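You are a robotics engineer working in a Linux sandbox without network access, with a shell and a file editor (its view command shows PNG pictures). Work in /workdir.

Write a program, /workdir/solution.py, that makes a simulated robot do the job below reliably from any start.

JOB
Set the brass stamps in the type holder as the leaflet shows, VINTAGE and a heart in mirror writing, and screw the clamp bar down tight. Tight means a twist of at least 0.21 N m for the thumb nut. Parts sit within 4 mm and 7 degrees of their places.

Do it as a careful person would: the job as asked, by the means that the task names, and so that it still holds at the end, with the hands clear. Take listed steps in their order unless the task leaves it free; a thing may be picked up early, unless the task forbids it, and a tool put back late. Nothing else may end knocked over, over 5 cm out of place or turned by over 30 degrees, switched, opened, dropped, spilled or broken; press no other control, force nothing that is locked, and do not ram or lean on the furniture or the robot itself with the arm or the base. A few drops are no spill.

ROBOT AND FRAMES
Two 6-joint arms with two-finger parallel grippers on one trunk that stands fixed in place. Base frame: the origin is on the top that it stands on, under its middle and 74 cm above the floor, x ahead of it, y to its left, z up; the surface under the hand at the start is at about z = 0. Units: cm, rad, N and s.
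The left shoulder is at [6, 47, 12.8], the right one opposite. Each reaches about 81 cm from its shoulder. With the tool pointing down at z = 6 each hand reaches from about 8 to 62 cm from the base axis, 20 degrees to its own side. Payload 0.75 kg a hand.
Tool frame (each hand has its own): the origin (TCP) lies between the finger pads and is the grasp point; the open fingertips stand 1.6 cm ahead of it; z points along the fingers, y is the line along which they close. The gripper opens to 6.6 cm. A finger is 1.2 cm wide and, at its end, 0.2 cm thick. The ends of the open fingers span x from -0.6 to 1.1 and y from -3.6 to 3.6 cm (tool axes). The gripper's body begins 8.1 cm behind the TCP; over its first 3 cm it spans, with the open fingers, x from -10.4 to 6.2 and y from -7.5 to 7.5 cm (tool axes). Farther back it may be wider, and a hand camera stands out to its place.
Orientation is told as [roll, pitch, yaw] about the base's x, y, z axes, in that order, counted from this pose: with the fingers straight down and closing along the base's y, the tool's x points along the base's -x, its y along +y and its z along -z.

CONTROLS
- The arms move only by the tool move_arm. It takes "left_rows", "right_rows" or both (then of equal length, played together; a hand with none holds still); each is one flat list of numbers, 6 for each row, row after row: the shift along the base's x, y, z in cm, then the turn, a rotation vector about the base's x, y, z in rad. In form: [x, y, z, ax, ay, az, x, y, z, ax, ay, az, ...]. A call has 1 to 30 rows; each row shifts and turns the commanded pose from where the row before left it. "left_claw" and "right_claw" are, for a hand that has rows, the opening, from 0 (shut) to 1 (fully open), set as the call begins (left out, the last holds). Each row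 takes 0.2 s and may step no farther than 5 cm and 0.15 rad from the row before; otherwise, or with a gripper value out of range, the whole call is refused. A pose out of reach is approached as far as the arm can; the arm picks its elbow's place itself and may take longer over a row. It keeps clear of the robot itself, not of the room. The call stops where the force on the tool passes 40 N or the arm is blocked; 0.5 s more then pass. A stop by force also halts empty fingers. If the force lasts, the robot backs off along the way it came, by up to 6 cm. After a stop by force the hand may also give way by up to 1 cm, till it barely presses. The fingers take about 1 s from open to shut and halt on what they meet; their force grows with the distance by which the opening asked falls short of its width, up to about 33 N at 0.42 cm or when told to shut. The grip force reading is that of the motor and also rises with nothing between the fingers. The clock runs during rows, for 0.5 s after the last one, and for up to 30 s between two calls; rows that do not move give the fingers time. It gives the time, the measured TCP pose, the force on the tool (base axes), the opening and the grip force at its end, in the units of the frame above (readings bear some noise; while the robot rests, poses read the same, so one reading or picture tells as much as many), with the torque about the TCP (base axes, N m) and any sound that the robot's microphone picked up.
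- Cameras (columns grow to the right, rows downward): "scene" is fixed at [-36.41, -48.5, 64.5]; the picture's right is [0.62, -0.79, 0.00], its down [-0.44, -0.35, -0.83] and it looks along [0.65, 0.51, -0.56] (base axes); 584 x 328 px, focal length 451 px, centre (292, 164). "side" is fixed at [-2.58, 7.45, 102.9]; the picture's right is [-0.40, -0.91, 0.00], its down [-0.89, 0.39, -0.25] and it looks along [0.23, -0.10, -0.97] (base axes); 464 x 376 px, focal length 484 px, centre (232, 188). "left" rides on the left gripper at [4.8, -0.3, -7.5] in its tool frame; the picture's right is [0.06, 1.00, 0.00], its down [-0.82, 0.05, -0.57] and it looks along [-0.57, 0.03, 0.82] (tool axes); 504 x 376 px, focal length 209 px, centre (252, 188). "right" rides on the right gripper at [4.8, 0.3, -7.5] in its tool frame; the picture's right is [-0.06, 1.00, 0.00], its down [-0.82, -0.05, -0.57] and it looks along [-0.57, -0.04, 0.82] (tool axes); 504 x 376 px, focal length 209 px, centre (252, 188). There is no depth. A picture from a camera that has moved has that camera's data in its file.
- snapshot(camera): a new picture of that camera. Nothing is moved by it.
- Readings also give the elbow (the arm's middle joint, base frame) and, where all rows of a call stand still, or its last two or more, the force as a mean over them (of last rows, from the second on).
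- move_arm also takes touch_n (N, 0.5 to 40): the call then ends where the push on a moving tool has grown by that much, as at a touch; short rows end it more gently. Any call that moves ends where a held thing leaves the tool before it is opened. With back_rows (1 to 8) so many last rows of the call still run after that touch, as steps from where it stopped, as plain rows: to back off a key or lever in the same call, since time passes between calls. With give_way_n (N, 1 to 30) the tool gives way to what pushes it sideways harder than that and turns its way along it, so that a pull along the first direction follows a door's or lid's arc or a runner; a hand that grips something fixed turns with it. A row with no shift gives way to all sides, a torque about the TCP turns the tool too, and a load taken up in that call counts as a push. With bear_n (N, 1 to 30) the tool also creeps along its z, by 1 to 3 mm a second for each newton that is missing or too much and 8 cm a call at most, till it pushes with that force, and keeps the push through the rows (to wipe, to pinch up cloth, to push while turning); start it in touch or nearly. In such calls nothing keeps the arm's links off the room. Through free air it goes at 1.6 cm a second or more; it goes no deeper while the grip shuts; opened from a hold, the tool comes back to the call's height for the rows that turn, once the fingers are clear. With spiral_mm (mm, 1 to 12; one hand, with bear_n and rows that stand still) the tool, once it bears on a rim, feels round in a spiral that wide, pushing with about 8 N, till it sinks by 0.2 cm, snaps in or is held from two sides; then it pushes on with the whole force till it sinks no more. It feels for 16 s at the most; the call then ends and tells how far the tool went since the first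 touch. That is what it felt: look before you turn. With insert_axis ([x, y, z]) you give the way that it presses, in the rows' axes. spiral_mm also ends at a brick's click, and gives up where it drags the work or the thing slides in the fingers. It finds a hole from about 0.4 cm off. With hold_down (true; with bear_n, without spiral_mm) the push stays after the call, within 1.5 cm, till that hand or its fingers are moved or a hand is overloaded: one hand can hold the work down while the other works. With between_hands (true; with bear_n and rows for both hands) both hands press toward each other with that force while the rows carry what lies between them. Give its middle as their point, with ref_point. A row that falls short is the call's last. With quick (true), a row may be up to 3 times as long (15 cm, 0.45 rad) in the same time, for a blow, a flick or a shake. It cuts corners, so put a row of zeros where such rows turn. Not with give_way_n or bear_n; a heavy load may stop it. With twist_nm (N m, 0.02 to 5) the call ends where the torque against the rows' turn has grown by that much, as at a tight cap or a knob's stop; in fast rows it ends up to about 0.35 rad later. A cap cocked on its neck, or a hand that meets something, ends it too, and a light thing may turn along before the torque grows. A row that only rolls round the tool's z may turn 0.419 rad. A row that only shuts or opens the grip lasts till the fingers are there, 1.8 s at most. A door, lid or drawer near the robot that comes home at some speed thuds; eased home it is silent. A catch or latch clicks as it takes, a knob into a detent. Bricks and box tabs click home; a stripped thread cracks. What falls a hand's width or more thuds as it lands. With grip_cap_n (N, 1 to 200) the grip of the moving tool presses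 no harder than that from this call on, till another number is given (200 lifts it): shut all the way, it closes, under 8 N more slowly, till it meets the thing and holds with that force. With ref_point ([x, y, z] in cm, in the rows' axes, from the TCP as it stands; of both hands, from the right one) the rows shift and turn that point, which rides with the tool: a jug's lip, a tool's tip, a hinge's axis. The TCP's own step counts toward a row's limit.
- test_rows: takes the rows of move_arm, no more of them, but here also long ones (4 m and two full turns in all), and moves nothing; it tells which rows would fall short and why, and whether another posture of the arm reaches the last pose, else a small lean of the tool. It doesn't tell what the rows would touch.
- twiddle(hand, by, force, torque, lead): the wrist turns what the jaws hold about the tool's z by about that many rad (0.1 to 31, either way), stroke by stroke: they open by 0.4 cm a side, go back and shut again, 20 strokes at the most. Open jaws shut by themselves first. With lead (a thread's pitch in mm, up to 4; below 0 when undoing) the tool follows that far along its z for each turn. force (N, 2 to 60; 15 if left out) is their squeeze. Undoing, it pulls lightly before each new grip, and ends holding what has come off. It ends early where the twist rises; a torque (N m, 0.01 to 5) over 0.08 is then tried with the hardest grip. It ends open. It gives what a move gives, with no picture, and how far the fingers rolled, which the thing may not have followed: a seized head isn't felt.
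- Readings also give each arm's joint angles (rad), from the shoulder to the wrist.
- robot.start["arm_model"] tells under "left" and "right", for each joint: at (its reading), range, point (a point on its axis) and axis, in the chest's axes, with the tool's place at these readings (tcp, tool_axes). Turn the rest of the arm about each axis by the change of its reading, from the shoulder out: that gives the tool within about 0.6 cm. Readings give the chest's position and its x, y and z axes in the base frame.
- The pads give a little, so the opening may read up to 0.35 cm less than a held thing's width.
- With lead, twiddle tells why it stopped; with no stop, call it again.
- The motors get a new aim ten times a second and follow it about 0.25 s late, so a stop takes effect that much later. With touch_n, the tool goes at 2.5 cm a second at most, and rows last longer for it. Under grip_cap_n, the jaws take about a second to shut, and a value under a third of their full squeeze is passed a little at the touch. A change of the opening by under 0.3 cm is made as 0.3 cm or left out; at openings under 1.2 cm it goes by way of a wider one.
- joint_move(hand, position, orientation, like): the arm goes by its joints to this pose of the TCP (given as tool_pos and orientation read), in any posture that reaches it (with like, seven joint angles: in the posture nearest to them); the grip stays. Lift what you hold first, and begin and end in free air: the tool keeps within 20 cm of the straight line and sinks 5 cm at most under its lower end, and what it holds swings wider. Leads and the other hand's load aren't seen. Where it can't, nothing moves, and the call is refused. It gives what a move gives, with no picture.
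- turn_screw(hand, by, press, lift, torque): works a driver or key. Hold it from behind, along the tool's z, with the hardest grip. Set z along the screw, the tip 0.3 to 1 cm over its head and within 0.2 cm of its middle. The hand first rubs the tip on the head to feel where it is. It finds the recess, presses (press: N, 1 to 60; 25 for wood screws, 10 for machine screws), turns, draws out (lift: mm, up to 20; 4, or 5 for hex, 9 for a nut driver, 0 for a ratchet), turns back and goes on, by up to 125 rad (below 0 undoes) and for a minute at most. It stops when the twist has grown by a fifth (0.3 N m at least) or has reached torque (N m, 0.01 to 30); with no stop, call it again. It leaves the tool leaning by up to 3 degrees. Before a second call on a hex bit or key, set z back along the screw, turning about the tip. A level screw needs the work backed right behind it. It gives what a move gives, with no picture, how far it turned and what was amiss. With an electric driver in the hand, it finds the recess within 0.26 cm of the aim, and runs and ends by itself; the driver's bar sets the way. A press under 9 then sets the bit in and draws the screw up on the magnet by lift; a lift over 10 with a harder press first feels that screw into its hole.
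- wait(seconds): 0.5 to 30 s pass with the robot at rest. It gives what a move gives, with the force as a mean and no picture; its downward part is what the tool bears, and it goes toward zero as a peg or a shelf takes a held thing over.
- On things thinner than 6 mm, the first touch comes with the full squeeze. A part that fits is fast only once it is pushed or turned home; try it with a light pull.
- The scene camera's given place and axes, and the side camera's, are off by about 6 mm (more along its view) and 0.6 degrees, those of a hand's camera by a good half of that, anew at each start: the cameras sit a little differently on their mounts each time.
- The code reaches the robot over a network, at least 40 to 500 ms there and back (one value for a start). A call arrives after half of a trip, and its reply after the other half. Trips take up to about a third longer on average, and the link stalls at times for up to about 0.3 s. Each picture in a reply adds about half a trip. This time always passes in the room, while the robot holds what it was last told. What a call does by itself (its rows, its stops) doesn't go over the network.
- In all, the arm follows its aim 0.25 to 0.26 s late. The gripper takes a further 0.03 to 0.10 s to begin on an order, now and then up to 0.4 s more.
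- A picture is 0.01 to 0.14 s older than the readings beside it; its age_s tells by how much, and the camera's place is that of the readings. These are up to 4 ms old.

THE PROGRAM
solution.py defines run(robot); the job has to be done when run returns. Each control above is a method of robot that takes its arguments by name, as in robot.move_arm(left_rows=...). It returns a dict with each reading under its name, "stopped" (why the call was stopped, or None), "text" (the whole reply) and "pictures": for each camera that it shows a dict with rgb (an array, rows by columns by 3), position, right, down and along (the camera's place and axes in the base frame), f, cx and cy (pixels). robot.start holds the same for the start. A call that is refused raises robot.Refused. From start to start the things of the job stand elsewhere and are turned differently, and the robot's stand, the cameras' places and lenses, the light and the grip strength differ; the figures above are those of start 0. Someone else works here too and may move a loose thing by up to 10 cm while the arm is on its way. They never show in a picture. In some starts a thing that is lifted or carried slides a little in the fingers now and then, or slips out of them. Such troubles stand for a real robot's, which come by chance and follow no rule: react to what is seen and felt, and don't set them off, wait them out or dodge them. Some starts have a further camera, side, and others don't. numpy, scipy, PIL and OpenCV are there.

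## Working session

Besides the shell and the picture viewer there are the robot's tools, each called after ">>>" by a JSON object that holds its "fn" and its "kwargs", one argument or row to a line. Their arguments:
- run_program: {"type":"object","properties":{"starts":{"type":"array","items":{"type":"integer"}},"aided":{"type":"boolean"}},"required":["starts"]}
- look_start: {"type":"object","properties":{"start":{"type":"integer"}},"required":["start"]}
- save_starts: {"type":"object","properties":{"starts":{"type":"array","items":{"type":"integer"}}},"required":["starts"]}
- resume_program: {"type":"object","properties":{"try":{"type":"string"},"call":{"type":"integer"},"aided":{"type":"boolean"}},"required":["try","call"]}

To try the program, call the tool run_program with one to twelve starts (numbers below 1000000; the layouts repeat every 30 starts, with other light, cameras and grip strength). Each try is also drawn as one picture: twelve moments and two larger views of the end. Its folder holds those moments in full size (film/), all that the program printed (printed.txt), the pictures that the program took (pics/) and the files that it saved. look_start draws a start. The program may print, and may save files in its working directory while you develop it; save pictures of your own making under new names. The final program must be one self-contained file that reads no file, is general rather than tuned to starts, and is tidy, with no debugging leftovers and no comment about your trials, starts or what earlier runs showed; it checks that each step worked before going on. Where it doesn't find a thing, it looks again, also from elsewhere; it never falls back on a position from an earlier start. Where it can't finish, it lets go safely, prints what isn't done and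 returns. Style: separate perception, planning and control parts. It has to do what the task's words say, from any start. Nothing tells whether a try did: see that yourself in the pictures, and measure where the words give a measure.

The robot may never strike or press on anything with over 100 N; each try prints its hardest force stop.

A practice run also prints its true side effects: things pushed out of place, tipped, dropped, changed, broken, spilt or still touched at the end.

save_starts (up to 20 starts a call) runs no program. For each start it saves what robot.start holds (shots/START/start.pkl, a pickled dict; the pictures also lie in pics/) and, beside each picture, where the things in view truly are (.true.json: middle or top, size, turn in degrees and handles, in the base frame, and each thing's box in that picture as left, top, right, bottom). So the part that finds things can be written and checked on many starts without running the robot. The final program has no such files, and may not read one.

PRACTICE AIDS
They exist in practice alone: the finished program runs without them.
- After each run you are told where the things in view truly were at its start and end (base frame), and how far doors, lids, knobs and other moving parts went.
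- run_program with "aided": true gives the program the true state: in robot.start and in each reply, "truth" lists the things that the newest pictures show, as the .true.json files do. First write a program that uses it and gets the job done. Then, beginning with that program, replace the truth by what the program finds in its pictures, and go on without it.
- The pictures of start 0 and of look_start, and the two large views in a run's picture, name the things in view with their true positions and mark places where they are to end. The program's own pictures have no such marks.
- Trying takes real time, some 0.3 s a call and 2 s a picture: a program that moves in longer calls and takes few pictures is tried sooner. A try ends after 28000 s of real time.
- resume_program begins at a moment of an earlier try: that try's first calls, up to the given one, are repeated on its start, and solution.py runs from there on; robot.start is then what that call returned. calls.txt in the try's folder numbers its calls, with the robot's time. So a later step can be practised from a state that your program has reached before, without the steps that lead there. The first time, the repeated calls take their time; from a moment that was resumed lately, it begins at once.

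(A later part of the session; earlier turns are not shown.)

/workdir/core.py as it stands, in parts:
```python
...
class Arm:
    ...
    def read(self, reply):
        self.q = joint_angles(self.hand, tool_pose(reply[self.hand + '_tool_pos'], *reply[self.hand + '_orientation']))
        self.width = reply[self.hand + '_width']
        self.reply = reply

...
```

>>> {"fn": "run_program", "kwargs": {
  "starts": [34,222,263,267,260,259,241,242,243,246,247,250],
  "aided": true
}}

```text
start 34: the program ran to its end; ended at 1004 s after 620 calls; force stops 0; side effects: none; picture: runs/029_start34/film.png
truly, at the start (base frame, cm): type holder middle [17.8, 2.7, 2.6], turned -102.0 degrees; letter v stamp middle [38.3, 21.8, 2.3], turned 88.0 degrees; letter i stamp middle [45.5, -24.2, 1.1], turned 81.0 degrees; letter n stamp middle [29.8, -1.6, 2.3], turned 25.0 degrees; letter t stamp middle [33.2, 4.6, 2.3], turned 115.0 degrees; letter a stamp middle [15.3, -19.8, 2.3], turned 83.0 degrees; letter g stamp middle [34.6, -17.2, 2.3], turned -148.0 degrees; letter e stamp middle [26.1, -27.5, 2.3], turned 132.0 degrees; heart stamp middle [34.4, -0.3, 2.3], turned -150.0 degrees; blue clamp bar middle [27.5, 32.8, 1.6], turned -5.0 degrees; thumb nut middle [31.7, 21.0, 1.7], turned 158.0 degrees; letter h stamp middle [37.5, 14.0, 2.3], turned -90.0 degrees; type board middle [29.0, 2.0, 0.6], turned -90.0 degrees; letter l stamp middle [37.5, -9.5, 2.3], turned -94.0 degrees; leaflet middle [53.7, 1.9, 13.3], turned -90.0 degrees
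truly, at the end (base frame, cm): type holder middle [17.8, 2.6, 2.6], turned -102.0 degrees; letter v stamp middle [14.9, -11.0, 3.7], turned -102.0 degrees; letter i stamp middle [15.2, -9.5, 3.7], turned -102.0 degrees; letter n stamp middle [15.6, -8.0, 3.7], turned 78.0 degrees; letter t stamp middle [16.0, -6.3, 3.7], turned -102.0 degrees; letter a stamp middle [16.3, -4.4, 3.7], turned -102.0 degrees; letter g stamp middle [16.8, -2.2, 3.7], turned -102.0 degrees; letter e stamp middle [17.2, -0.3, 3.7], turned -102.0 degrees; heart stamp middle [17.6, 1.7, 3.7], turned -102.0 degrees; blue clamp bar middle [18.7, 6.5, 3.0], turned -102.0 degrees; thumb nut middle [18.9, 8.0, 4.1], turned 28.0 degrees; letter h stamp middle [37.5, 14.0, 2.3], turned -90.0 degrees; letter l stamp middle [37.5, -9.5, 2.3], turned -94.0 degrees
[620] Done: the line is set and the clamp is tight.

start 222: the program ran to its end; ended at 1274 s after 596 calls; force stops 0; side effects: none; picture: runs/029_start222/film.png
truly, at the start (base frame, cm): type holder middle [21.7, 9.1, 2.6], turned -95.0 degrees; letter v stamp middle [41.1, -15.9, 2.3], turned -164.0 degrees; letter i stamp middle [14.2, -22.3, 1.2], turned 177.0 degrees; letter n stamp middle [28.8, -26.6, 2.3], turned -148.0 degrees; letter t stamp middle [32.6, -9.8, 2.3], turned -18.0 degrees; letter a stamp middle [15.5, -27.7, 2.3], turned 95.0 degrees; letter g stamp middle [35.8, -21.1, 2.3], turned 68.0 degrees; letter e stamp middle [21.5, -36.0, 0.8], turned 169.0 degrees; heart stamp middle [40.6, -8.6, 2.3], turned 164.0 degrees; blue clamp bar middle [37.0, 19.5, 1.6], turned -86.0 degrees; thumb nut middle [29.9, 25.9, 1.7], turned 171.0 degrees; letter h stamp middle [37.5, 9.0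, 2.3], turned -90.0 degrees; letter l stamp middle [37.5, -14.5, 2.3], turned -94.0 degrees; type board middle [29.0, -3.0, 0.6], turned -90.0 degrees; leaflet middle [53.5, -3.0, 13.3], turned -90.0 degrees
truly, at the end (base frame, cm): type holder middle [21.7, 9.1, 2.6], turned -95.0 degrees; letter v stamp middle [20.5, -4.8, 3.7], turned -95.0 degrees; letter i stamp middle [20.7, -3.2, 3.7], turned 85.0 degrees; letter n stamp middle [20.7, -1.7, 3.7], turned -95.0 degrees; letter t stamp middle [20.9, 0.0, 3.7], turned -95.0 degrees; letter a stamp middle [21.1, 2.0, 3.7], turned -95.0 degrees; letter g stamp middle [21.2, 4.2, 3.7], turned -95.0 degrees; letter e stamp middle [21.5, 6.1, 3.7], turned -95.0 degrees; heart stamp middle [21.7, 8.1, 3.7], turned -95.0 degrees; blue clamp bar middle [22.0, 13.0, 3.0], turned -95.0 degrees; thumb nut middle [22.2, 14.6, 4.1], turned 61.0 degrees; letter l stamp middle [37.5, -14.5, 2.3], turned -94.0 degrees; leaflet middle [39.9, 84.0, 13.3], turned -90.0 degrees; letter h stamp middle [37.5, 9.0, 2.3], turned -90.0 degrees
[596] Done: the line is set and the clamp is tight.

start 263: the program ran to its end; ended at 1100 s after 666 calls; force stops 0; side effects: none; picture: runs/029_start263/film.png
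truly, at the start (base frame, cm): type holder middle [20.1, -3.2, 2.6], turned 114.0 degrees; letter v stamp middle [35.3, -0.5, 2.3], turned 86.0 degrees; letter i stamp middle [32.2, -27.7, 2.3], turned -15.0 degrees; letter n stamp middle [15.1, -30.4, 2.3], turned 157.0 degrees; letter t stamp middle [32.7, 6.9, 2.3], turned -123.0 degrees; letter a stamp middle [27.7, -41.6, 1.1], turned 12.0 degrees; letter g stamp middle [41.2, -23.8, 2.3], turned 102.0 degrees; letter e stamp middle [19.0, -22.2, 2.3], turned 146.0 degrees; heart stamp middle [34.3, -10.6, 2.3], turned -174.0 degrees; blue clamp bar middle [33.6, 17.8, 1.6], turned -151.0 degrees; thumb nut middle [23.0, 21.4, 1.7], turned 69.0 degrees; letter h stamp middle [37.5, 4.0, 2.3], turned -90.0 degrees; type board middle [29.0, -8.0, 0.6], turned -90.0 degrees; leaflet middle [54.2, -9.6, 13.3], turned -92.0 degrees; letter l stamp middle [37.5, -19.5, 2.3], turned -94.0 degrees
truly, at the end (base frame, cm): type holder middle [19.9, -2.5, 2.6], turned 113.0 degrees; letter v stamp middle [14.3, 10.4, 3.7], turned 113.0 degrees; letter i stamp middle [14.9, 8.9, 3.7], turned -67.0 degrees; letter n stamp middle [15.5, 7.5, 3.7], turned 113.0 degrees; letter t stamp middle [16.2, 5.9, 3.7], turned 113.0 degrees; letter a stamp middle [17.0, 4.1, 3.7], turned 113.0 degrees; letter g stamp middle [17.9, 2.0, 3.7], turned 113.0 degrees; letter e stamp middle [18.6, 0.3, 3.7], turned 113.0 degrees; heart stamp middle [19.5, -1.6, 3.7], turned 113.0 degrees; blue clamp bar middle [21.5, -6.2, 3.0], turned 114.0 degrees; thumb nut middle [22.0, -7.5, 4.1], turned 5.0 degrees; letter l stamp middle [37.4, -19.3, 2.3], turned -95.0 degrees; leaflet middle [39.9, 79.0, 13.3], turned -90.0 degrees; type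 board middle [28.9, -7.7, 0.6], turned -90.0 degrees
[448] Setback: not seated: V, I, N, T, A, G, E, heart
[666] Done: the line is set and the clamp is tight.

start 267: the program ran to its end; ended at 1369 s after 708 calls; force stops 0; side effects: none; picture: runs/029_start267/film.png
truly, at the start (base frame, cm): type holder middle [17.0, -15.3, 2.6], turned 88.0 degrees; letter v stamp middle [36.3, 3.6, 2.3], turned -176.0 degrees; letter i stamp middle [28.3, -18.5, 2.3], turned -157.0 degrees; letter n stamp middle [38.0, -21.1, 2.3], turned -136.0 degrees; letter t stamp middle [40.6, -4.7, 2.3], turned 47.0 degrees; letter a stamp middle [16.6, 4.4, 2.3], turned 69.0 degrees; letter g stamp middle [33.1, -15.7, 2.3], turned -47.0 degrees; letter e stamp middle [26.9, -25.2, 2.3], turned -84.0 degrees; heart stamp middle [32.5, 22.8, 2.3], turned -64.0 degrees; blue clamp bar middle [34.5, 29.8, 1.6], turned -133.0 degrees; thumb nut middle [28.7, 8.0, 1.7], turned -147.0 degrees; letter h stamp middle [37.5, 14.0, 2.3], turned -90.0 degrees; letter l stamp middle [37.5, -9.5, 2.3], turned -94.0 degrees; type board middle [29.0, 2.0, 0.6], turned -90.0 degrees; leaflet middle [54.0, 0.5, 13.3], turned -89.0 degrees
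truly, at the end (base frame, cm): type holder middle [17.2, -15.3, 2.6], turned 88.0 degrees; letter v stamp middle [17.7, -1.3, 3.7], turned 88.0 degrees; letter i stamp middle [17.6, -2.9, 3.7], turned -92.0 degrees; letter n stamp middle [17.6, -4.5, 3.7], turned -92.0 degrees; letter t stamp middle [17.5, -6.2, 3.7], turned 88.0 degrees; letter a stamp middle [17.5, -8.2, 3.7], turned 88.0 degrees; letter g stamp middle [17.4, -10.4, 3.7], turned 88.0 degrees; letter e stamp middle [17.4, -12.3, 3.7], turned 88.0 degrees; heart stamp middle [17.3, -14.4, 3.7], turned 88.0 degrees; blue clamp bar middle [17.1, -19.3, 3.0], turned 88.0 degrees; thumb nut middle [17.0, -20.8, 4.1], turned 123.0 degrees; letter h stamp middle [37.5, 14.0, 2.3], turned -90.0 degrees; letter l stamp middle [37.5, -9.5, 2.3], turned -94.0 degrees
[97] Setback: not found: T
[481] Setback: the right arm was stopped: stopped in row 3 (right hand): the held thing left the tool; the commanded pose is now the measured one
[708] Done: the line is set and the clamp is tight.

start 260: the program ran to its end; ended at 1162 s after 627 calls; force stops 0; side effects: none; picture: runs/029_start260/film.png
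truly, at the start (base frame, cm): type holder middle [31.0, 0.5, 2.6], turned -90.0 degrees; letter v stamp middle [38.3, 0.8, 2.3], turned 34.0 degrees; letter i stamp middle [45.7, -37.1, 0.6], turned 177.0 degrees; letter n stamp middle [26.8, -22.7, 2.3], turned 72.0 degrees; letter t stamp middle [45.0, -22.9, 2.3], turned 61.0 degrees; letter a stamp middle [33.2, -35.9, 1.1], turned -66.0 degrees; letter g stamp middle [37.6, -15.8, 2.3], turned 60.0 degrees; letter e stamp middle [21.8, -11.1, 2.3], turned -151.0 degrees; heart stamp middle [42.8, -5.8, 2.3], turned 174.0 degrees; blue clamp bar middle [46.2, 28.4, 1.5], turned -56.0 degrees; thumb nut middle [20.8, -1.1, 1.7], turned -73.0 degrees; type board middle [34.0, -3.0, 0.6], turned -90.0 degrees; letter h stamp middle [42.5, 9.0, 2.3], turned -90.0 degrees; letter l stamp middle [42.5, -14.5, 2.3], turned -94.0 degrees; leaflet middle [58.5, -3.0, 13.3], turned -90.0 degrees
truly, at the end (base frame, cm): type holder middle [31.1, 0.4, 2.6], turned -90.0 degrees; letter v stamp middle [31.0, -13.6, 3.7], turned -90.0 degrees; letter i stamp middle [31.0, -12.0, 3.7], turned 90.0 degrees; letter n stamp middle [31.0, -10.4, 3.7], turned -90.0 degrees; letter t stamp middle [31.0, -8.7, 3.7], turned -90.0 degrees; letter a stamp middle [31.0, -6.7, 3.7], turned -90.0 degrees; letter g stamp middle [31.0, -4.5, 3.7], turned -90.0 degrees; letter e stamp middle [31.0, -2.6, 3.7], turned -90.0 degrees; heart stamp middle [31.1, -0.5, 3.7], turned -90.0 degrees; blue clamp bar middle [31.1, 4.4, 3.0], turned -90.0 degrees; thumb nut middle [31.1, 5.9, 4.1], turned -152.0 degrees; letter l stamp middle [42.5, -14.5, 2.3], turned -94.0 degrees; leaflet middle [44.9, 84.0, 13.3], turned -90.0 degrees;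 letter h stamp middle [42.5, 9.0, 2.3], turned -90.0 degrees
[627] Done: the line is set and the clamp is tight.

start 259: the program ran to its end; ended at 809 s after 450 calls; force stops 0; side effects: none; picture: runs/029_start259/film.png
truly, at the start (base frame, cm): type holder middle [26.0, 0.5, 2.6], turned -90.0 degrees; letter v stamp middle [37.3, 18.4, 2.3], turned -177.0 degrees; letter i stamp middle [25.0, -22.9, 2.3], turned -54.0 degrees; letter n stamp middle [17.3, 2.9, 2.3], turned -94.0 degrees; letter t stamp middle [38.8, -24.4, 2.3], turned -131.0 degrees; letter a stamp middle [23.2, -30.9, 2.3], turned 13.0 degrees; letter g stamp middle [33.4, -3.8, 2.3], turned 88.0 degrees; letter e stamp middle [32.0, -8.5, 2.3], turned 54.0 degrees; heart stamp middle [37.5, -3.0, 2.3], turned -86.0 degrees; blue clamp bar middle [37.7, 26.6, 1.6], turned 101.0 degrees; thumb nut middle [24.3, 20.8, 1.7], turned 124.0 degrees; letter h stamp middle [37.5, 9.0, 2.3], turned -90.0 degrees; letter l stamp middle [37.5, -14.5, 2.3], turned -94.0 degrees; type board middle [29.0, -3.0, 0.6], turned -90.0 degrees; leaflet middle [53.5, -3.0, 13.3], turned -90.0 degrees
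truly, at the end (base frame, cm): type holder middle [26.0, 0.5, 2.6], turned -90.0 degrees; letter v stamp middle [26.0, -13.4, 3.7], turned -90.0 degrees; letter i stamp middle [26.0, -11.8, 3.7], turned 90.0 degrees; letter n stamp middle [26.0, -10.3, 3.7], turned 90.0 degrees; letter t stamp middle [26.0, -8.5, 3.7], turned -90.0 degrees; letter a stamp middle [25.9, -6.6, 3.7], turned -90.0 degrees; letter g stamp middle [25.9, -4.4, 3.7], turned -90.0 degrees; letter e stamp middle [25.9, -2.5, 3.7], turned -90.0 degrees; heart stamp middle [26.0, -0.4, 3.7], turned -90.0 degrees; blue clamp bar middle [25.9, 4.6, 3.0], turned -90.0 degrees; thumb nut middle [26.0, 6.0, 4.1], turned 7.0 degrees; letter l stamp middle [37.5, -14.5, 2.3], turned -94.0 degrees; leaflet middle [39.9, 84.0, 13.3], turned -90.0 degrees; letter h stamp middle [37.5, 9.0, 2.3], turned -90.0 degrees
[81] Setback: V is not where it was
[450] Done: the line is set and the clamp is tight.

start 241: the program ran to its end; ended at 967 s after 503 calls; force stops 0; side effects: none; picture: runs/029_start241/film.png
truly, at the start (base frame, cm): type holder middle [20.1, 0.5, 2.6], turned -89.0 degrees; letter v stamp middle [33.2, 4.6, 2.3], turned 176.0 degrees; letter i stamp middle [17.6, -26.1, 2.3], turned 155.0 degrees; letter n stamp middle [11.3, -12.9, 2.3], turned -68.0 degrees; letter t stamp middle [36.1, -24.5, 2.3], turned 1.0 degrees; letter a stamp middle [16.0, -32.7, 2.3], turned -62.0 degrees; letter g stamp middle [31.7, -24.8, 2.3], turned -72.0 degrees; letter e stamp middle [13.4, -18.7, 2.3], turned 152.0 degrees; heart stamp middle [33.7, -10.8, 2.3], turned -89.0 degrees; blue clamp bar middle [37.3, 24.6, 1.4], turned 68.0 degrees; thumb nut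 middle [29.4, 29.0, 1.3], turned -40.0 degrees; leaflet middle [48.5, -3.0, 13.3], turned -90.0 degrees; letter h stamp middle [31.4, 9.2, 2.3], turned -89.0 degrees; type board middle [23.1, -3.0, 0.6], turned -89.0 degrees; letter l stamp middle [31.8, -14.3, 2.3], turned -93.0 degrees
truly, at the end (base frame, cm): type holder middle [20.0, 0.6, 2.6], turned -89.0 degrees; letter v stamp middle [20.3, -13.4, 3.7], turned -89.0 degrees; letter i stamp middle [20.2, -11.8, 3.7], turned 91.0 degrees; letter n stamp middle [20.2, -10.3, 3.7], turned 91.0 degrees; letter t stamp middle [20.2, -8.5, 3.7], turned -89.0 degrees; letter a stamp middle [20.2, -6.6, 3.7], turned -89.0 degrees; letter g stamp middle [20.1, -4.4, 3.7], turned -89.0 degrees; letter e stamp middle [20.1, -2.4, 3.7], turned -89.0 degrees; heart stamp middle [20.0, -0.4, 3.7], turned -89.0 degrees; blue clamp bar middle [19.9, 4.7, 3.0], turned -89.0 degrees; thumb nut middle [19.9, 6.0, 4.1], turned -161.0 degrees; letter l stamp middle [31.8, -14.3, 2.3], turned -93.0 degrees; letter h stamp middle [31.4, 9.2, 2.3], turned -89.0 degrees
[503] Done: the line is set and the clamp is tight.

start 242: the program ran to its end; ended at 993 s after 490 calls; force stops 0; side effects: none; picture: runs/029_start242/film.png
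truly, at the start (base frame, cm): type holder middle [26.0, 0.5, 2.6], turned -90.0 degrees; letter v stamp middle [32.5, 7.8, 2.3], turned 144.0 degrees; letter i stamp middle [25.8, -34.7, 1.2], turned -95.0 degrees; letter n stamp middle [35.9, -31.2, 2.3], turned 159.0 degrees; letter t stamp middle [36.3, -1.6, 2.3], turned 96.0 degrees; letter a stamp middle [15.3, -26.4, 2.3], turned 56.0 degrees; letter g stamp middle [32.9, -14.5, 2.3], turned 5.0 degrees; letter e stamp middle [32.2, -22.0, 2.3], turned 153.0 degrees; heart stamp middle [37.8, 13.2, 2.3], turned 153.0 degrees; blue clamp bar middle [18.1, -4.1, 1.6], turned -112.0 degrees; thumb nut middle [40.5, 29.1, 1.2], turned -37.0 degrees; letter h stamp middle [37.5, 9.0, 2.3], turned -90.0 degrees; letter l stamp middle [37.5, -14.5, 2.3], turned -94.0 degrees; type board middle [29.0, -3.0, 0.6], turned -90.0 degrees; leaflet middle [54.2, -2.2, 13.3], turned -91.0 degrees
truly, at the end (base frame, cm): type holder middle [26.0, 0.5, 2.6], turned -90.0 degrees; letter v stamp middle [26.0, -13.5, 3.7], turned -90.0 degrees; letter i stamp middle [26.0, -11.9, 3.7], turned 90.0 degrees; letter n stamp middle [25.9, -10.4, 3.7], turned 90.0 degrees; letter t stamp middle [25.9, -8.6, 3.7], turned -90.0 degrees; letter a stamp middle [26.0, -6.7, 3.7], turned -90.0 degrees; letter g stamp middle [26.0, -4.4, 3.7], turned -90.0 degrees; letter e stamp middle [26.0, -2.5, 3.7], turned -91.0 degrees; heart stamp middle [26.0, -0.5, 3.7], turned -91.0 degrees; blue clamp bar middle [26.1, 4.5, 3.0], turned -90.0 degrees; thumb nut middle [26.0, 6.0, 4.1], turned -111.0 degrees; letter l stamp middle [37.5, -14.5, 2.3], turned -94.0 degrees; leaflet middle [39.9, 84.0, 13.3], turned -90.0 degrees; letter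 h stamp middle [37.5, 9.0, 2.3], turned -90.0 degrees
[490] Done: the line is set and the clamp is tight.

start 243: the program ran to its end; ended at 1222 s after 621 calls; force stops 0; side effects: none; picture: runs/029_start243/film.png
truly, at the start (base frame, cm): type holder middle [26.2, 6.2, 2.6], turned -96.0 degrees; letter v stamp middle [43.1, 11.5, 2.3], turned 122.0 degrees; letter i stamp middle [20.0, -13.7, 2.3], turned -3.0 degrees; letter n stamp middle [39.7, -33.9, 2.3], turned 178.0 degrees; letter t stamp middle [37.6, 12.9, 2.3], turned -12.0 degrees; letter a stamp middle [36.0, 2.1, 2.3], turned 167.0 degrees; letter g stamp middle [41.0, -28.1, 2.3], turned 109.0 degrees; letter e stamp middle [22.8, -23.5, 2.3], turned -113.0 degrees; heart stamp middle [43.5, -2.9, 2.3], turned 107.0 degrees; blue clamp bar middle [43.8, 21.7, 1.6], turned 98.0 degrees; thumb nut middle [35.4, -11.5, 1.7], turned -43.0 degrees; letter h stamp middle [41.4, 4.4, 2.3], turned -90.0 degrees; letter l stamp middle [41.5, -19.1, 2.3], turned -94.0 degrees; type board middle [33.0, -7.7, 0.6], turned -90.0 degrees; leaflet middle [58.9, -3.7, 13.3], turned -92.0 degrees
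truly, at the end (base frame, cm): type holder middle [26.3, 6.0, 2.6], turned -97.0 degrees; letter v stamp middle [24.7, -7.9, 3.7], turned -97.0 degrees; letter i stamp middle [24.9, -6.3, 3.7], turned -97.0 degrees; letter n stamp middle [25.1, -4.8, 3.7], turned 83.0 degrees; letter t stamp middle [25.3, -3.0, 3.7], turned -97.0 degrees; letter a stamp middle [25.5, -1.1, 3.7], turned -97.0 degrees; letter g stamp middle [25.8, 1.1, 3.7], turned -97.0 degrees; letter e stamp middle [26.0, 3.0, 3.7], turned -97.0 degrees; heart stamp middle [26.2, 5.0, 3.7], turned -96.0 degrees; blue clamp bar middle [26.8, 10.1, 3.0], turned -97.0 degrees; thumb nut middle [26.9, 11.5, 4.1], turned -165.0 degrees; letter l stamp middle [41.6, -19.2, 2.3], turned -94.0 degrees; leaflet middle [44.9, 79.0, 13.3], turned -90.0 degrees; type board middle [33.0, -7.7, 0.6], turned -90.0 degrees
[129] Setback: V is not where it was
[621] Done: the line is set and the clamp is tight.

start 246: the program ran to its end; ended at 1230 s after 630 calls; force stops 0; side effects: none; picture: runs/029_start246/film.png
truly, at the start (base frame, cm): type holder middle [17.3, -2.9, 2.6], turned -91.0 degrees; letter v stamp middle [28.6, -4.6, 2.3], turned -30.0 degrees; letter i stamp middle [11.2, -27.9, 2.3], turned 59.0 degrees; letter n stamp middle [23.8, -13.4, 2.3], turned -108.0 degrees; letter t stamp middle [35.7, 3.3, 2.3], turned -68.0 degrees; letter a stamp middle [37.4, -28.3, 2.3], turned 121.0 degrees; letter g stamp middle [34.7, -19.2, 2.3], turned -39.0 degrees; letter e stamp middle [15.2, -25.3, 2.3], turned -36.0 degrees; heart stamp middle [28.2, 3.9, 2.3], turned 106.0 degrees; blue clamp bar middle [33.3, 28.4, 1.5], turned -21.0 degrees; thumb nut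 middle [23.1, 18.7, 1.7], turned -156.0 degrees; leaflet middle [48.5, -3.0, 13.3], turned -90.0 degrees; letter h stamp middle [32.5, 9.0, 2.3], turned -90.0 degrees; type board middle [24.0, -3.0, 0.6], turned -90.0 degrees; letter l stamp middle [32.5, -14.5, 2.3], turned -94.0 degrees
truly, at the end (base frame, cm): type holder middle [17.3, -2.9, 2.6], turned -91.0 degrees; letter v stamp middle [17.0, -16.9, 3.7], turned -91.0 degrees; letter i stamp middle [17.1, -15.3, 3.7], turned 89.0 degrees; letter n stamp middle [17.1, -13.8, 3.7], turned 89.0 degrees; letter t stamp middle [17.1, -12.0, 3.7], turned -91.0 degrees; letter a stamp middle [17.2, -10.1, 3.7], turned -91.0 degrees; letter g stamp middle [17.2, -7.9, 3.7], turned -91.0 degrees; letter e stamp middle [17.2, -6.0, 3.7], turned -91.0 degrees; heart stamp middle [17.3, -3.9, 3.7], turned -91.0 degrees; blue clamp bar middle [17.3, 1.1, 3.0], turned -91.0 degrees; thumb nut middle [17.4, 2.5, 4.1], turned 99.0 degrees; letter l stamp middle [32.5, -14.5, 2.3], turned -94.0 degrees; leaflet middle [34.9, 84.0, 13.3], turned -90.0 degrees; letter h stamp middle [32.5, 9.0, 2.3], turned -90.0 degrees
[159] Setback: the right arm was stopped: stopped in row 4 (right hand): the held thing left the tool; the commanded pose is now the measured one
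[397] Setback: the right arm was stopped: stopped in row 4 (right hand): the held thing left the tool; the commanded pose is now the measured one
[475] Setback: the left arm was stopped: stopped in row 5 (left hand): the held thing left the tool; the commanded pose is now the measured one
[630] Done: the line is set and the clamp is tight.

start 247: the program ran to its end; ended at 776 s after 452 calls; force stops 0; side effects: none; picture: runs/029_start247/film.png
truly, at the start (base frame, cm): type holder middle [16.7, -4.4, 2.6], turned 66.0 degrees; letter v stamp middle [31.4, 2.0, 2.3], turned -90.0 degrees; letter i stamp middle [27.2, -26.6, 2.3], turned 10.0 degrees; letter n stamp middle [23.4, -32.9, 2.3], turned -22.0 degrees; letter t stamp middle [34.4, -9.8, 2.3], turned -78.0 degrees; letter a stamp middle [33.3, -30.2, 2.3], turned -71.0 degrees; letter g stamp middle [31.3, -21.0, 2.3], turned -95.0 degrees; letter e stamp middle [29.1, -32.5, 2.3], turned -23.0 degrees; heart stamp middle [35.7, -18.1, 2.3], turned -91.0 degrees; blue clamp bar middle [26.6, 18.5, 1.6], turned 9.0 degrees; thumb nut middle [19.4, 24.9, 1.7], turned 101.0 degrees; letter h stamp middle [31.9, 8.0, 2.3], turned -90.0 degrees; leaflet middle [49.4, -4.8, 13.3], turned -90.0 degrees; letter l stamp middle [31.8, -15.5, 2.3], turned -95.0 degrees; type board middle [23.4, -4.0, 0.6], turned -90.0 degrees
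truly, at the end (base frame, cm): type holder middle [16.8, -4.4, 2.6], turned 66.0 degrees; letter v stamp middle [22.5, 8.4, 3.7], turned 66.0 degrees; letter i stamp middle [21.8, 6.9, 3.7], turned 66.0 degrees; letter n stamp middle [21.2, 5.5, 3.7], turned 66.0 degrees; letter t stamp middle [20.4, 3.9, 3.7], turned 66.0 degrees; letter a stamp middle [19.7, 2.1, 3.7], turned 66.0 degrees; letter g stamp middle [18.8, 0.1, 3.7], turned 66.0 degrees; letter e stamp middle [18.0, -1.7, 3.7], turned 66.0 degrees; heart stamp middle [17.2, -3.5, 3.7], turned 66.0 degrees; blue clamp bar middle [15.1, -8.2, 3.0], turned 66.0 degrees; thumb nut middle [14.6, -9.4, 4.1], turned 14.0 degrees; letter l stamp middle [31.8, -15.5, 2.3], turned -95.0 degrees; letter h stamp middle [31.9, 8.0, 2.3], turned -90.0 degrees
[452] Done: the line is set and the clamp is tight.

start 250: the program ran to its end; ended at 999 s after 510 calls; force stops 0; side effects: none; picture: runs/029_start250/film.png
truly, at the start (base frame, cm): type holder middle [21.0, 0.5, 2.6], turned -90.0 degrees; letter v stamp middle [28.7, 11.9, 2.3], turned -103.0 degrees; letter i stamp middle [11.2, -23.6, 2.3], turned -9.0 degrees; letter n stamp middle [16.1, -19.8, 2.3], turned 89.0 degrees; letter t stamp middle [30.2, -1.8, 2.3], turned 77.0 degrees; letter a stamp middle [13.3, -9.9, 2.3], turned 143.0 degrees; letter g stamp middle [32.0, -20.0, 2.3], turned -94.0 degrees; letter e stamp middle [13.2, 2.4, 2.3], turned 124.0 degrees; heart stamp middle [27.8, -8.9, 2.3], turned -73.0 degrees; blue clamp bar middle [13.2, 10.8, 1.6], turned 63.0 degrees; thumb nut middle [27.6, 26.6, 1.7], turned -31.0 degrees; letter h stamp middle [32.5, 9.0, 2.3], turned -90.0 degrees;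 leaflet middle [48.5, -3.0, 13.3], turned -90.0 degrees; letter l stamp middle [32.5, -14.5, 2.3], turned -94.0 degrees; type board middle [24.0, -3.0, 0.6], turned -90.0 degrees
truly, at the end (base frame, cm): type holder middle [21.0, 0.4, 2.6], turned -90.0 degrees; letter v stamp middle [21.0, -13.6, 3.7], turned -90.0 degrees; letter i stamp middle [20.9, -11.9, 3.7], turned -90.0 degrees; letter n stamp middle [20.9, -10.4, 3.7], turned -90.0 degrees; letter t stamp middle [20.9, -8.6, 3.7], turned -90.0 degrees; letter a stamp middle [20.9, -6.7, 3.7], turned -90.0 degrees; letter g stamp middle [21.0, -4.5, 3.7], turned -90.0 degrees; letter e stamp middle [20.9, -2.6, 3.7], turned -90.0 degrees; heart stamp middle [20.9, -0.5, 3.7], turned -90.0 degrees; blue clamp bar middle [20.9, 4.5, 3.0], turned -90.0 degrees; thumb nut middle [21.0, 5.9, 4.1], turned -160.0 degrees; letter l stamp middle [32.5, -14.5, 2.3], turned -94.0 degrees; leaflet middle [34.9, 84.0, 13.3], turned -90.0 degrees; letter h stamp middle [32.5, 9.0, 2.3], turned -90.0 degrees
[81] Setback: V is not where it was
[510] Done: the line is set and the clamp is tight.
```

```bash
cd /workdir; for d in runs/029*; do echo "$(basename $d): $(grep gently $d/trace.txt | awk '{printf "%s/%s  ", $3,$4}')"; done; awk '$1>=285 && $1<=530' runs/029_start263/trace.txt | grep -v "confirm.*True" | cut -c1-170 | head -90
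```

```text
029_start222: 26.9/0.037  30.3/0.247  30.9/0.260  31.4/0.270  
029_start241: 26.9/0.035  29.9/0.317  
029_start242: 26.9/0.032  30.2/0.213  30.8/0.273  
029_start243: 26.9/0.048  30.2/0.348  
029_start246: 26.9/0.020  30.1/0.290  
029_start247: 26.9/0.043  30.0/0.317  
029_start250: 26.9/0.040  30.0/0.303  
029_start259: 26.9/0.050  29.8/0.290  
029_start260: 26.9/0.042  30.3/0.247  30.9/0.317  
029_start263: 26.9/0.032  30.0/0.347  
029_start267: 26.9/0.023  30.1/0.293  
029_start34: 26.9/0.040  30.7/0.260  31.4/0.223  32.1/0.223  32.8/0.247  
 285       in hand True fit [-0.    0.05  0.26] sup 0.78  
 288       in hand True fit [-0.01  0.02 -0.4 ] sup 0.82  
 294    lined [-0.02  0.1  -0.07]
 295    lower (-0.45, 0, 0.05) at [-0.47 -0.01  0.08] True F [-0.9, -0.9, 0.9]
 296    release [3.08 0.02 2.57] yaw -0 tilt 0 F [-3.1, -7.7, 0.4]
 299    check E [ 3.05 -0.04  2.53] yaw 0 tilt 0 | true [ 3.05 -0.04] z 2.58 yaw 0 tilt 0
 299 PICK heart right [ 34.82 -10.71   2.28] yaw -174 tilt 0 lean 0 open 4.0 cost 0.1 -> seat
 311    held [0.33 0.   1.6 ] want [0.27 0.   1.6 ] w 2.13 f 27.0
 313       in hand True fit [0.08 0.08 0.14] sup 0.96  
 316       in hand True fit [0.05 0.02 0.05] sup 0.88  
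 318    lined [ 0.03 -0.02  0.03]
 319    lower (-0.45, 0, 0.05) at [-0.43  0.03  0.12] True F [0.5, 0.5, 1.3]
 320    release [1.03 0.05 2.59] yaw -0 tilt 0 F [-0.8, -4.9, -0.8]
 323    check heart [0.96 0.02 2.53] yaw 0 tilt 0 | true [ 0.98 -0.  ] z 2.58 yaw 0 tilt 0
 341    review V [14.14 -0.08  2.55] yaw 1 tilt 0 | true [14.06 -0.13] z 2.58 yaw 0 tilt 0
 341    review I [12.49 -0.11  2.56] yaw -1 tilt 0 | true [12.41 -0.16] z 2.58 yaw 180 tilt 0
 341    review N [10.96 -0.07  2.57] yaw -0 tilt 0 | true [10.93 -0.05] z 2.58 yaw 0 tilt 0
 341    review T [ 9.14 -0.06  2.57] yaw -1 tilt 0 | true [ 9.14 -0.13] z 2.58 yaw 0 tilt 0
 341    review A [ 7.25 -0.08  2.59] yaw 0 tilt 0 | true [ 7.17 -0.13] z 2.58 yaw 0 tilt 0
 341    review G [ 4.99 -0.02  2.62] yaw -2 tilt 0 | true [ 5.02 -0.04] z 2.58 yaw 0 tilt 0
 341    review E [ 3.07 -0.04  2.59] yaw -0 tilt 0 | true [ 3.05 -0.04] z 2.58 yaw 0 tilt 0
 341    review heart [ 1.02 -0.    2.56] yaw -0 tilt 0 | true [ 0.98 -0.  ] z 2.58 yaw 0 tilt 0
 342 PICK bar left [34.18 17.75  1.64] yaw -151 tilt 0 lean 0 open 4.0 cost 2.1 -> seat
 349    held [-0.4  -0.    1.38] want [-0.33  0.    1.4 ] w 2.13 f 27.0
 351       in hand True fit [-0.    0.46  3.99] sup 0.74 SLID [-0.    0.46  3.99] 
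 355       in hand True fit [ 0.01 -0.04  0.02] sup 0.69  wide 0.71
 361    lined [ 0.04  0.03 -0.03]
 362    lower (-0.04, 0, 1.0) at [-0.15  0.05  1.38] True F [-0.1, 1.8, 4.4]
 363    lower (-0.04, 0, 0.0) at [-0.12  0.07  0.87] False F [-0.3, 3.4, 8.6]
 365       in hand True fit [  0.    -0.44 -20.34] sup 0.76 SLID [  0.    -0.44 -20.34] 
 371    lined [ 1.89 -0.31 -0.54]
 372    lower (-0.04, 0, 1.0) at [ 1.81 -0.31  1.27] True F [4.2, -7.5, 7.2]
 373    lower (-0.04, 0, 0.0) at [ 1.76 -0.29  1.16] False F [1.2, -4.5, 14.3]
 380       in hand True fit [-0.04 -0.13 -2.81] sup 0.37  wide 0.42
 386    lined [ 2.59 -0.35 -0.71]
 387    lower (-0.16, 0, 1.0) at [ 2.48 -0.35  1.05] True F [3.7, -9.0, 12.3]
 388    lower (-0.16, 0, 0.0) at [ 2.5  -0.34  1.05] False F [3.1, -5.4, 15.4]
 395       in hand True fit [ 0.03 -0.06 -6.28] sup 0.31  wide 0.36
 401    lined [ 2.59 -0.33 -0.71]
 402    lower (0.1, 0, 1.0) at [ 2.7  -0.3   1.05] True F [1.8, -5.3, 12.5]
 403    lower (0.1, 0, 0.0) at [ 2.67 -0.29  1.04] False F [1.6, -3.4, 18.4]
 410       in hand True fit [-0.2  -0.18 -7.54] sup 0.34  wide 0.39
 416    lined [ 2.92 -0.32 -0.8 ]
 417    lower (-0.04, 0.13, 1.0) at [ 2.88 -0.18  0.99] True F [0.7, 1.0, 14.7]
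 418    lower (-0.04, 0.13, 0.0) at [2.66 0.12 0.32] True F [0.9, 0.5, 16.9]
 418    release [-1.34  0.12  2.2 ] yaw -0 tilt 1 F [0.9, 0.5, 16.9]
 421    check bar [-3.29  0.03  1.88] yaw 0 tilt 0 | true [-4.12  0.08] z 1.88 yaw 0 tilt 0
 438       confirm I False [0. 0. 0.] 0.26
 448 inspected [15.57  8.11  3.68] sought [] unknown []
 448       [14.6  10.12  3.73] yaw 114 tilt 0 | V [14.64 -0.02  2.61] yaw 0 tilt 0 | true [13.93 -0.18] z 2.58 yaw 0 tilt 1
 448       [15.29  8.56  3.69] yaw 113 tilt 0 | I [12.94 -0.03  2.57] yaw -0 tilt 0 | true [12.32 -0.12] z 2.58 yaw 180 tilt 1
 448       [15.8   7.21  3.76] yaw 114 tilt 0 | N [11.49  0.04  2.64] yaw 0 tilt 0 | true [10.79 -0.1 ] z 2.58 yaw 0 tilt 1
 448       [16.54  5.57  3.75] yaw 114 tilt 0 | T [9.69 0.02 2.63] yaw 0 tilt 0 | true [ 9.05 -0.09] z 2.58 yaw 0 tilt 0
 448 !!!! Setback: not seated: V, I, N, T, A, G, E, heart
 448 survey
 498 survey done: holder [20.3  -2.71  1.12] yaw 113 tilt 0 sought [] unknown []
 499 PICK nut left [23.52 21.55  1.76] yaw -12 tilt 0 lean 0 open 4.8 cost 0.7 -> [30.    0.    1.72] yaw -12 tilt 0
 509    held [0.33 0.   1.38] want [0.27 0.   1.35] w 2.85 f 26.8
 511       in hand True fit [-0.07  0.13  6.31] sup 0.88 SLID [-0.07  0.13  6.31] 
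 513       in hand True fit [ 0.01 -0.04 -4.86] sup 0.86 SLID [ 0.01 -0.04 -4.85] 
 514    release [ -1.34 -10.36   0.5 ] yaw -125 tilt 0 F [-0.6, 0.9, 1.6]
 517    check nut [ -1.31 -10.53   0.6 ] yaw -127 tilt 0 | true [ -1.59 -10.46] z 0.58 yaw -23 tilt 0
 518 PICK nut right [30.47  0.27  1.72] yaw 61 tilt 0 lean 0 open 4.8 cost 0.2 -> seat
 528    held [0.02 0.   1.26] want [0.  0.  1.3] w 2.83 f 26.7
 530       in hand True fit [0.01 0.09 5.58] sup 0.74 SLID [0.01 0.09 5.57] 
```

```bash
cd /workdir && cat > tmp/g9.py <<'E'
import glob,re,numpy as np
np.set_printoptions(precision=2,suppress=True,linewidth=200)
D={}; L=[]; S=[]
for f in sorted(glob.glob('runs/01[89]*/trace.txt')+glob.glob('runs/0[23]*/trace.txt')):
    t=open(f).read()
    for m in re.finditer(r'lower \([^)]*, ([\d.]+)\) at \[([^\]]*)\] True',t):
        D.setdefault(m.group(1),[]).append(float(m.group(2).split()[2])-float(m.group(1)))
    for m in re.finditer(r'lined \[([^\]]*)\]',t): L.append(np.array(m.group(1).split(),float))
    for blk in t.split('PICK ')[1:]:
        p=[float(m.group(1).split()[2]) for m in re.finditer(r'SLID \[([^\]]*)\]',blk)]
        if p and 'seat' in blk.split('\n')[0]: S.append((round(max(abs(np.cumsum(p))),0),blk.split()[0]))
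for k,v in D.items(): print(k,len(v),np.sort(v)[-10:])
L=np.array(L); print(np.sort(np.linalg.norm(L[:,:2],axis=1))[-14:],np.sort(abs(L[:,2]))[-14:]); print([(int(a),b) for a,b in sorted(S)[-20:]])
E
./py tmp/g9.py; awk '$1>=60 && $1<=175' runs/029_start267/trace.txt | grep -v "confirm.*True" | cut -c1-200 | head -20; grep gently runs/029_start34/trace.txt | tail -4 | cut -c1-330
```

```text
0.05 475 [0.19 0.19 0.21 0.21 0.21 0.23 0.23 0.25 0.34 0.35]
1.0 61 [0.06 0.06 0.07 0.07 0.08 0.08 0.08 0.11 0.27 0.38]
0.0 57 [0.11 0.11 0.11 0.12 0.12 0.12 0.14 0.17 0.18 0.32]
[0.14 0.14 0.15 0.15 0.15 0.16 0.16 0.16 0.17 0.2  1.92 2.61 2.61 2.94] [0.14 0.15 0.16 0.16 0.17 0.19 0.19 0.22 0.23 0.33 0.54 0.71 0.71 0.8 ]
[(3, 'nut'), (4, 'E'), (4, 'E'), (4, 'E'), (4, 'bar'), (4, 'nut'), (4, 'nut'), (4, 'nut'), (5, 'bar'), (6, 'nut'), (6, 'nut'), (6, 'nut'), (7, 'nut'), (7, 'nut'), (7, 'nut'), (7, 'nut'), (7, 'nut'), (9, 'bar'), (9, 'nut'), (16, 'bar')]
  67 survey done: holder [ 16.8  -15.25   1.12] yaw 87 tilt 0 sought ['T', 'bar', 'nut'] unknown [[35.0, 30.0], [29.0, 8.0], [41.0, -5.0]]
  77 inspected [35.07 29.91  1.8 ] sought ['T', 'nut'] unknown [[29.0, 8.0], [41.0, -5.0]]
  77       [34.58 29.64  1.81] yaw -134 tilt 9 | bar [ 45.71 -15.83   0.69] yaw 138 tilt 9 | true [ 45.68 -15.92] z 0.48 yaw 139 tilt 0
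  87 inspected [29.04  8.13  1.82] sought ['T'] unknown [[41.0, -5.0]]
  87       [28.72  7.73  1.73] yaw 57 tilt 0 | nut [ 23.75 -10.76   0.61] yaw -30 tilt 0 | true [ 23.69 -10.88] z 0.58 yaw 125 tilt 0
  97 inspected [41.13 -4.66  1.82] sought ['T'] unknown []
  97 !!!! Setback: not found: T
  97 survey
 147 survey done: holder [ 16.8  -15.28   1.12] yaw 87 tilt 0 sought ['T'] unknown [[33.0, -3.0]]
 157 inspected [32.6  -3.29  1.82] sought [] unknown []
 157       [32.42 -3.64  2.3 ] yaw 44 tilt 0 | T [ 12.51 -15.03   1.18] yaw -43 tilt 0 | true [ 12.43 -15.08] z 1.18 yaw -42 tilt 0
 157 PICK V left [36.42  3.4   2.3 ] yaw -178 tilt 0 lean 0 open 4.0 cost 0.1 -> seat
 166    held [ 0.24 -0.    1.43] want [0.27 0.   1.6 ] w 2.13 f 22.1
 168       in hand True fit [ 0.03  0.1  -0.46] sup 0.91  
 171       in hand True fit [ 0.11 -0.11  0.87] sup 0.80  
 175    lined [-0.01 -0.06  0.  ]
 538    gently 30.7 0.260 idle 0.08 [0.06 0.07 0.06 0.1  0.09 0.06 0.09 0.04 0.07 0.06 0.06 0.09 0.07 0.04 0.07 0.08 0.1  0.07 0.08 0.09 0.1  0.09 0.1  0.09 0.08 0.07 0.18 0.3  0.33 0.39 0.3  0.3  0.34 0.29 0.3  0.09 0.11 0.1  0.12 0.17 0.17] [-5.91  0.35  4.28]
 558    gently 31.4 0.223 idle 0.08 [0.03 0.27 0.36 0.28 0.22 0.15 0.25 0.2  0.2  0.2  0.17 0.13 0.06 0.08 0.09] [-5.8   0.25  4.3 ]
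 577    gently 32.1 0.223 idle 0.08 [0.02 0.25 0.35 0.29 0.27 0.27 0.21 0.21 0.15 0.18 0.15 0.11 0.13 0.   0.03] [-5.97  0.34  4.36]
 598    gently 32.8 0.247 idle 0.08 [0.11 0.27 0.35 0.34 0.29 0.26 0.22 0.24 0.18 0.17 0.17 0.14 0.08 0.05 0.04] [-5.86  0.26  4.29]
```

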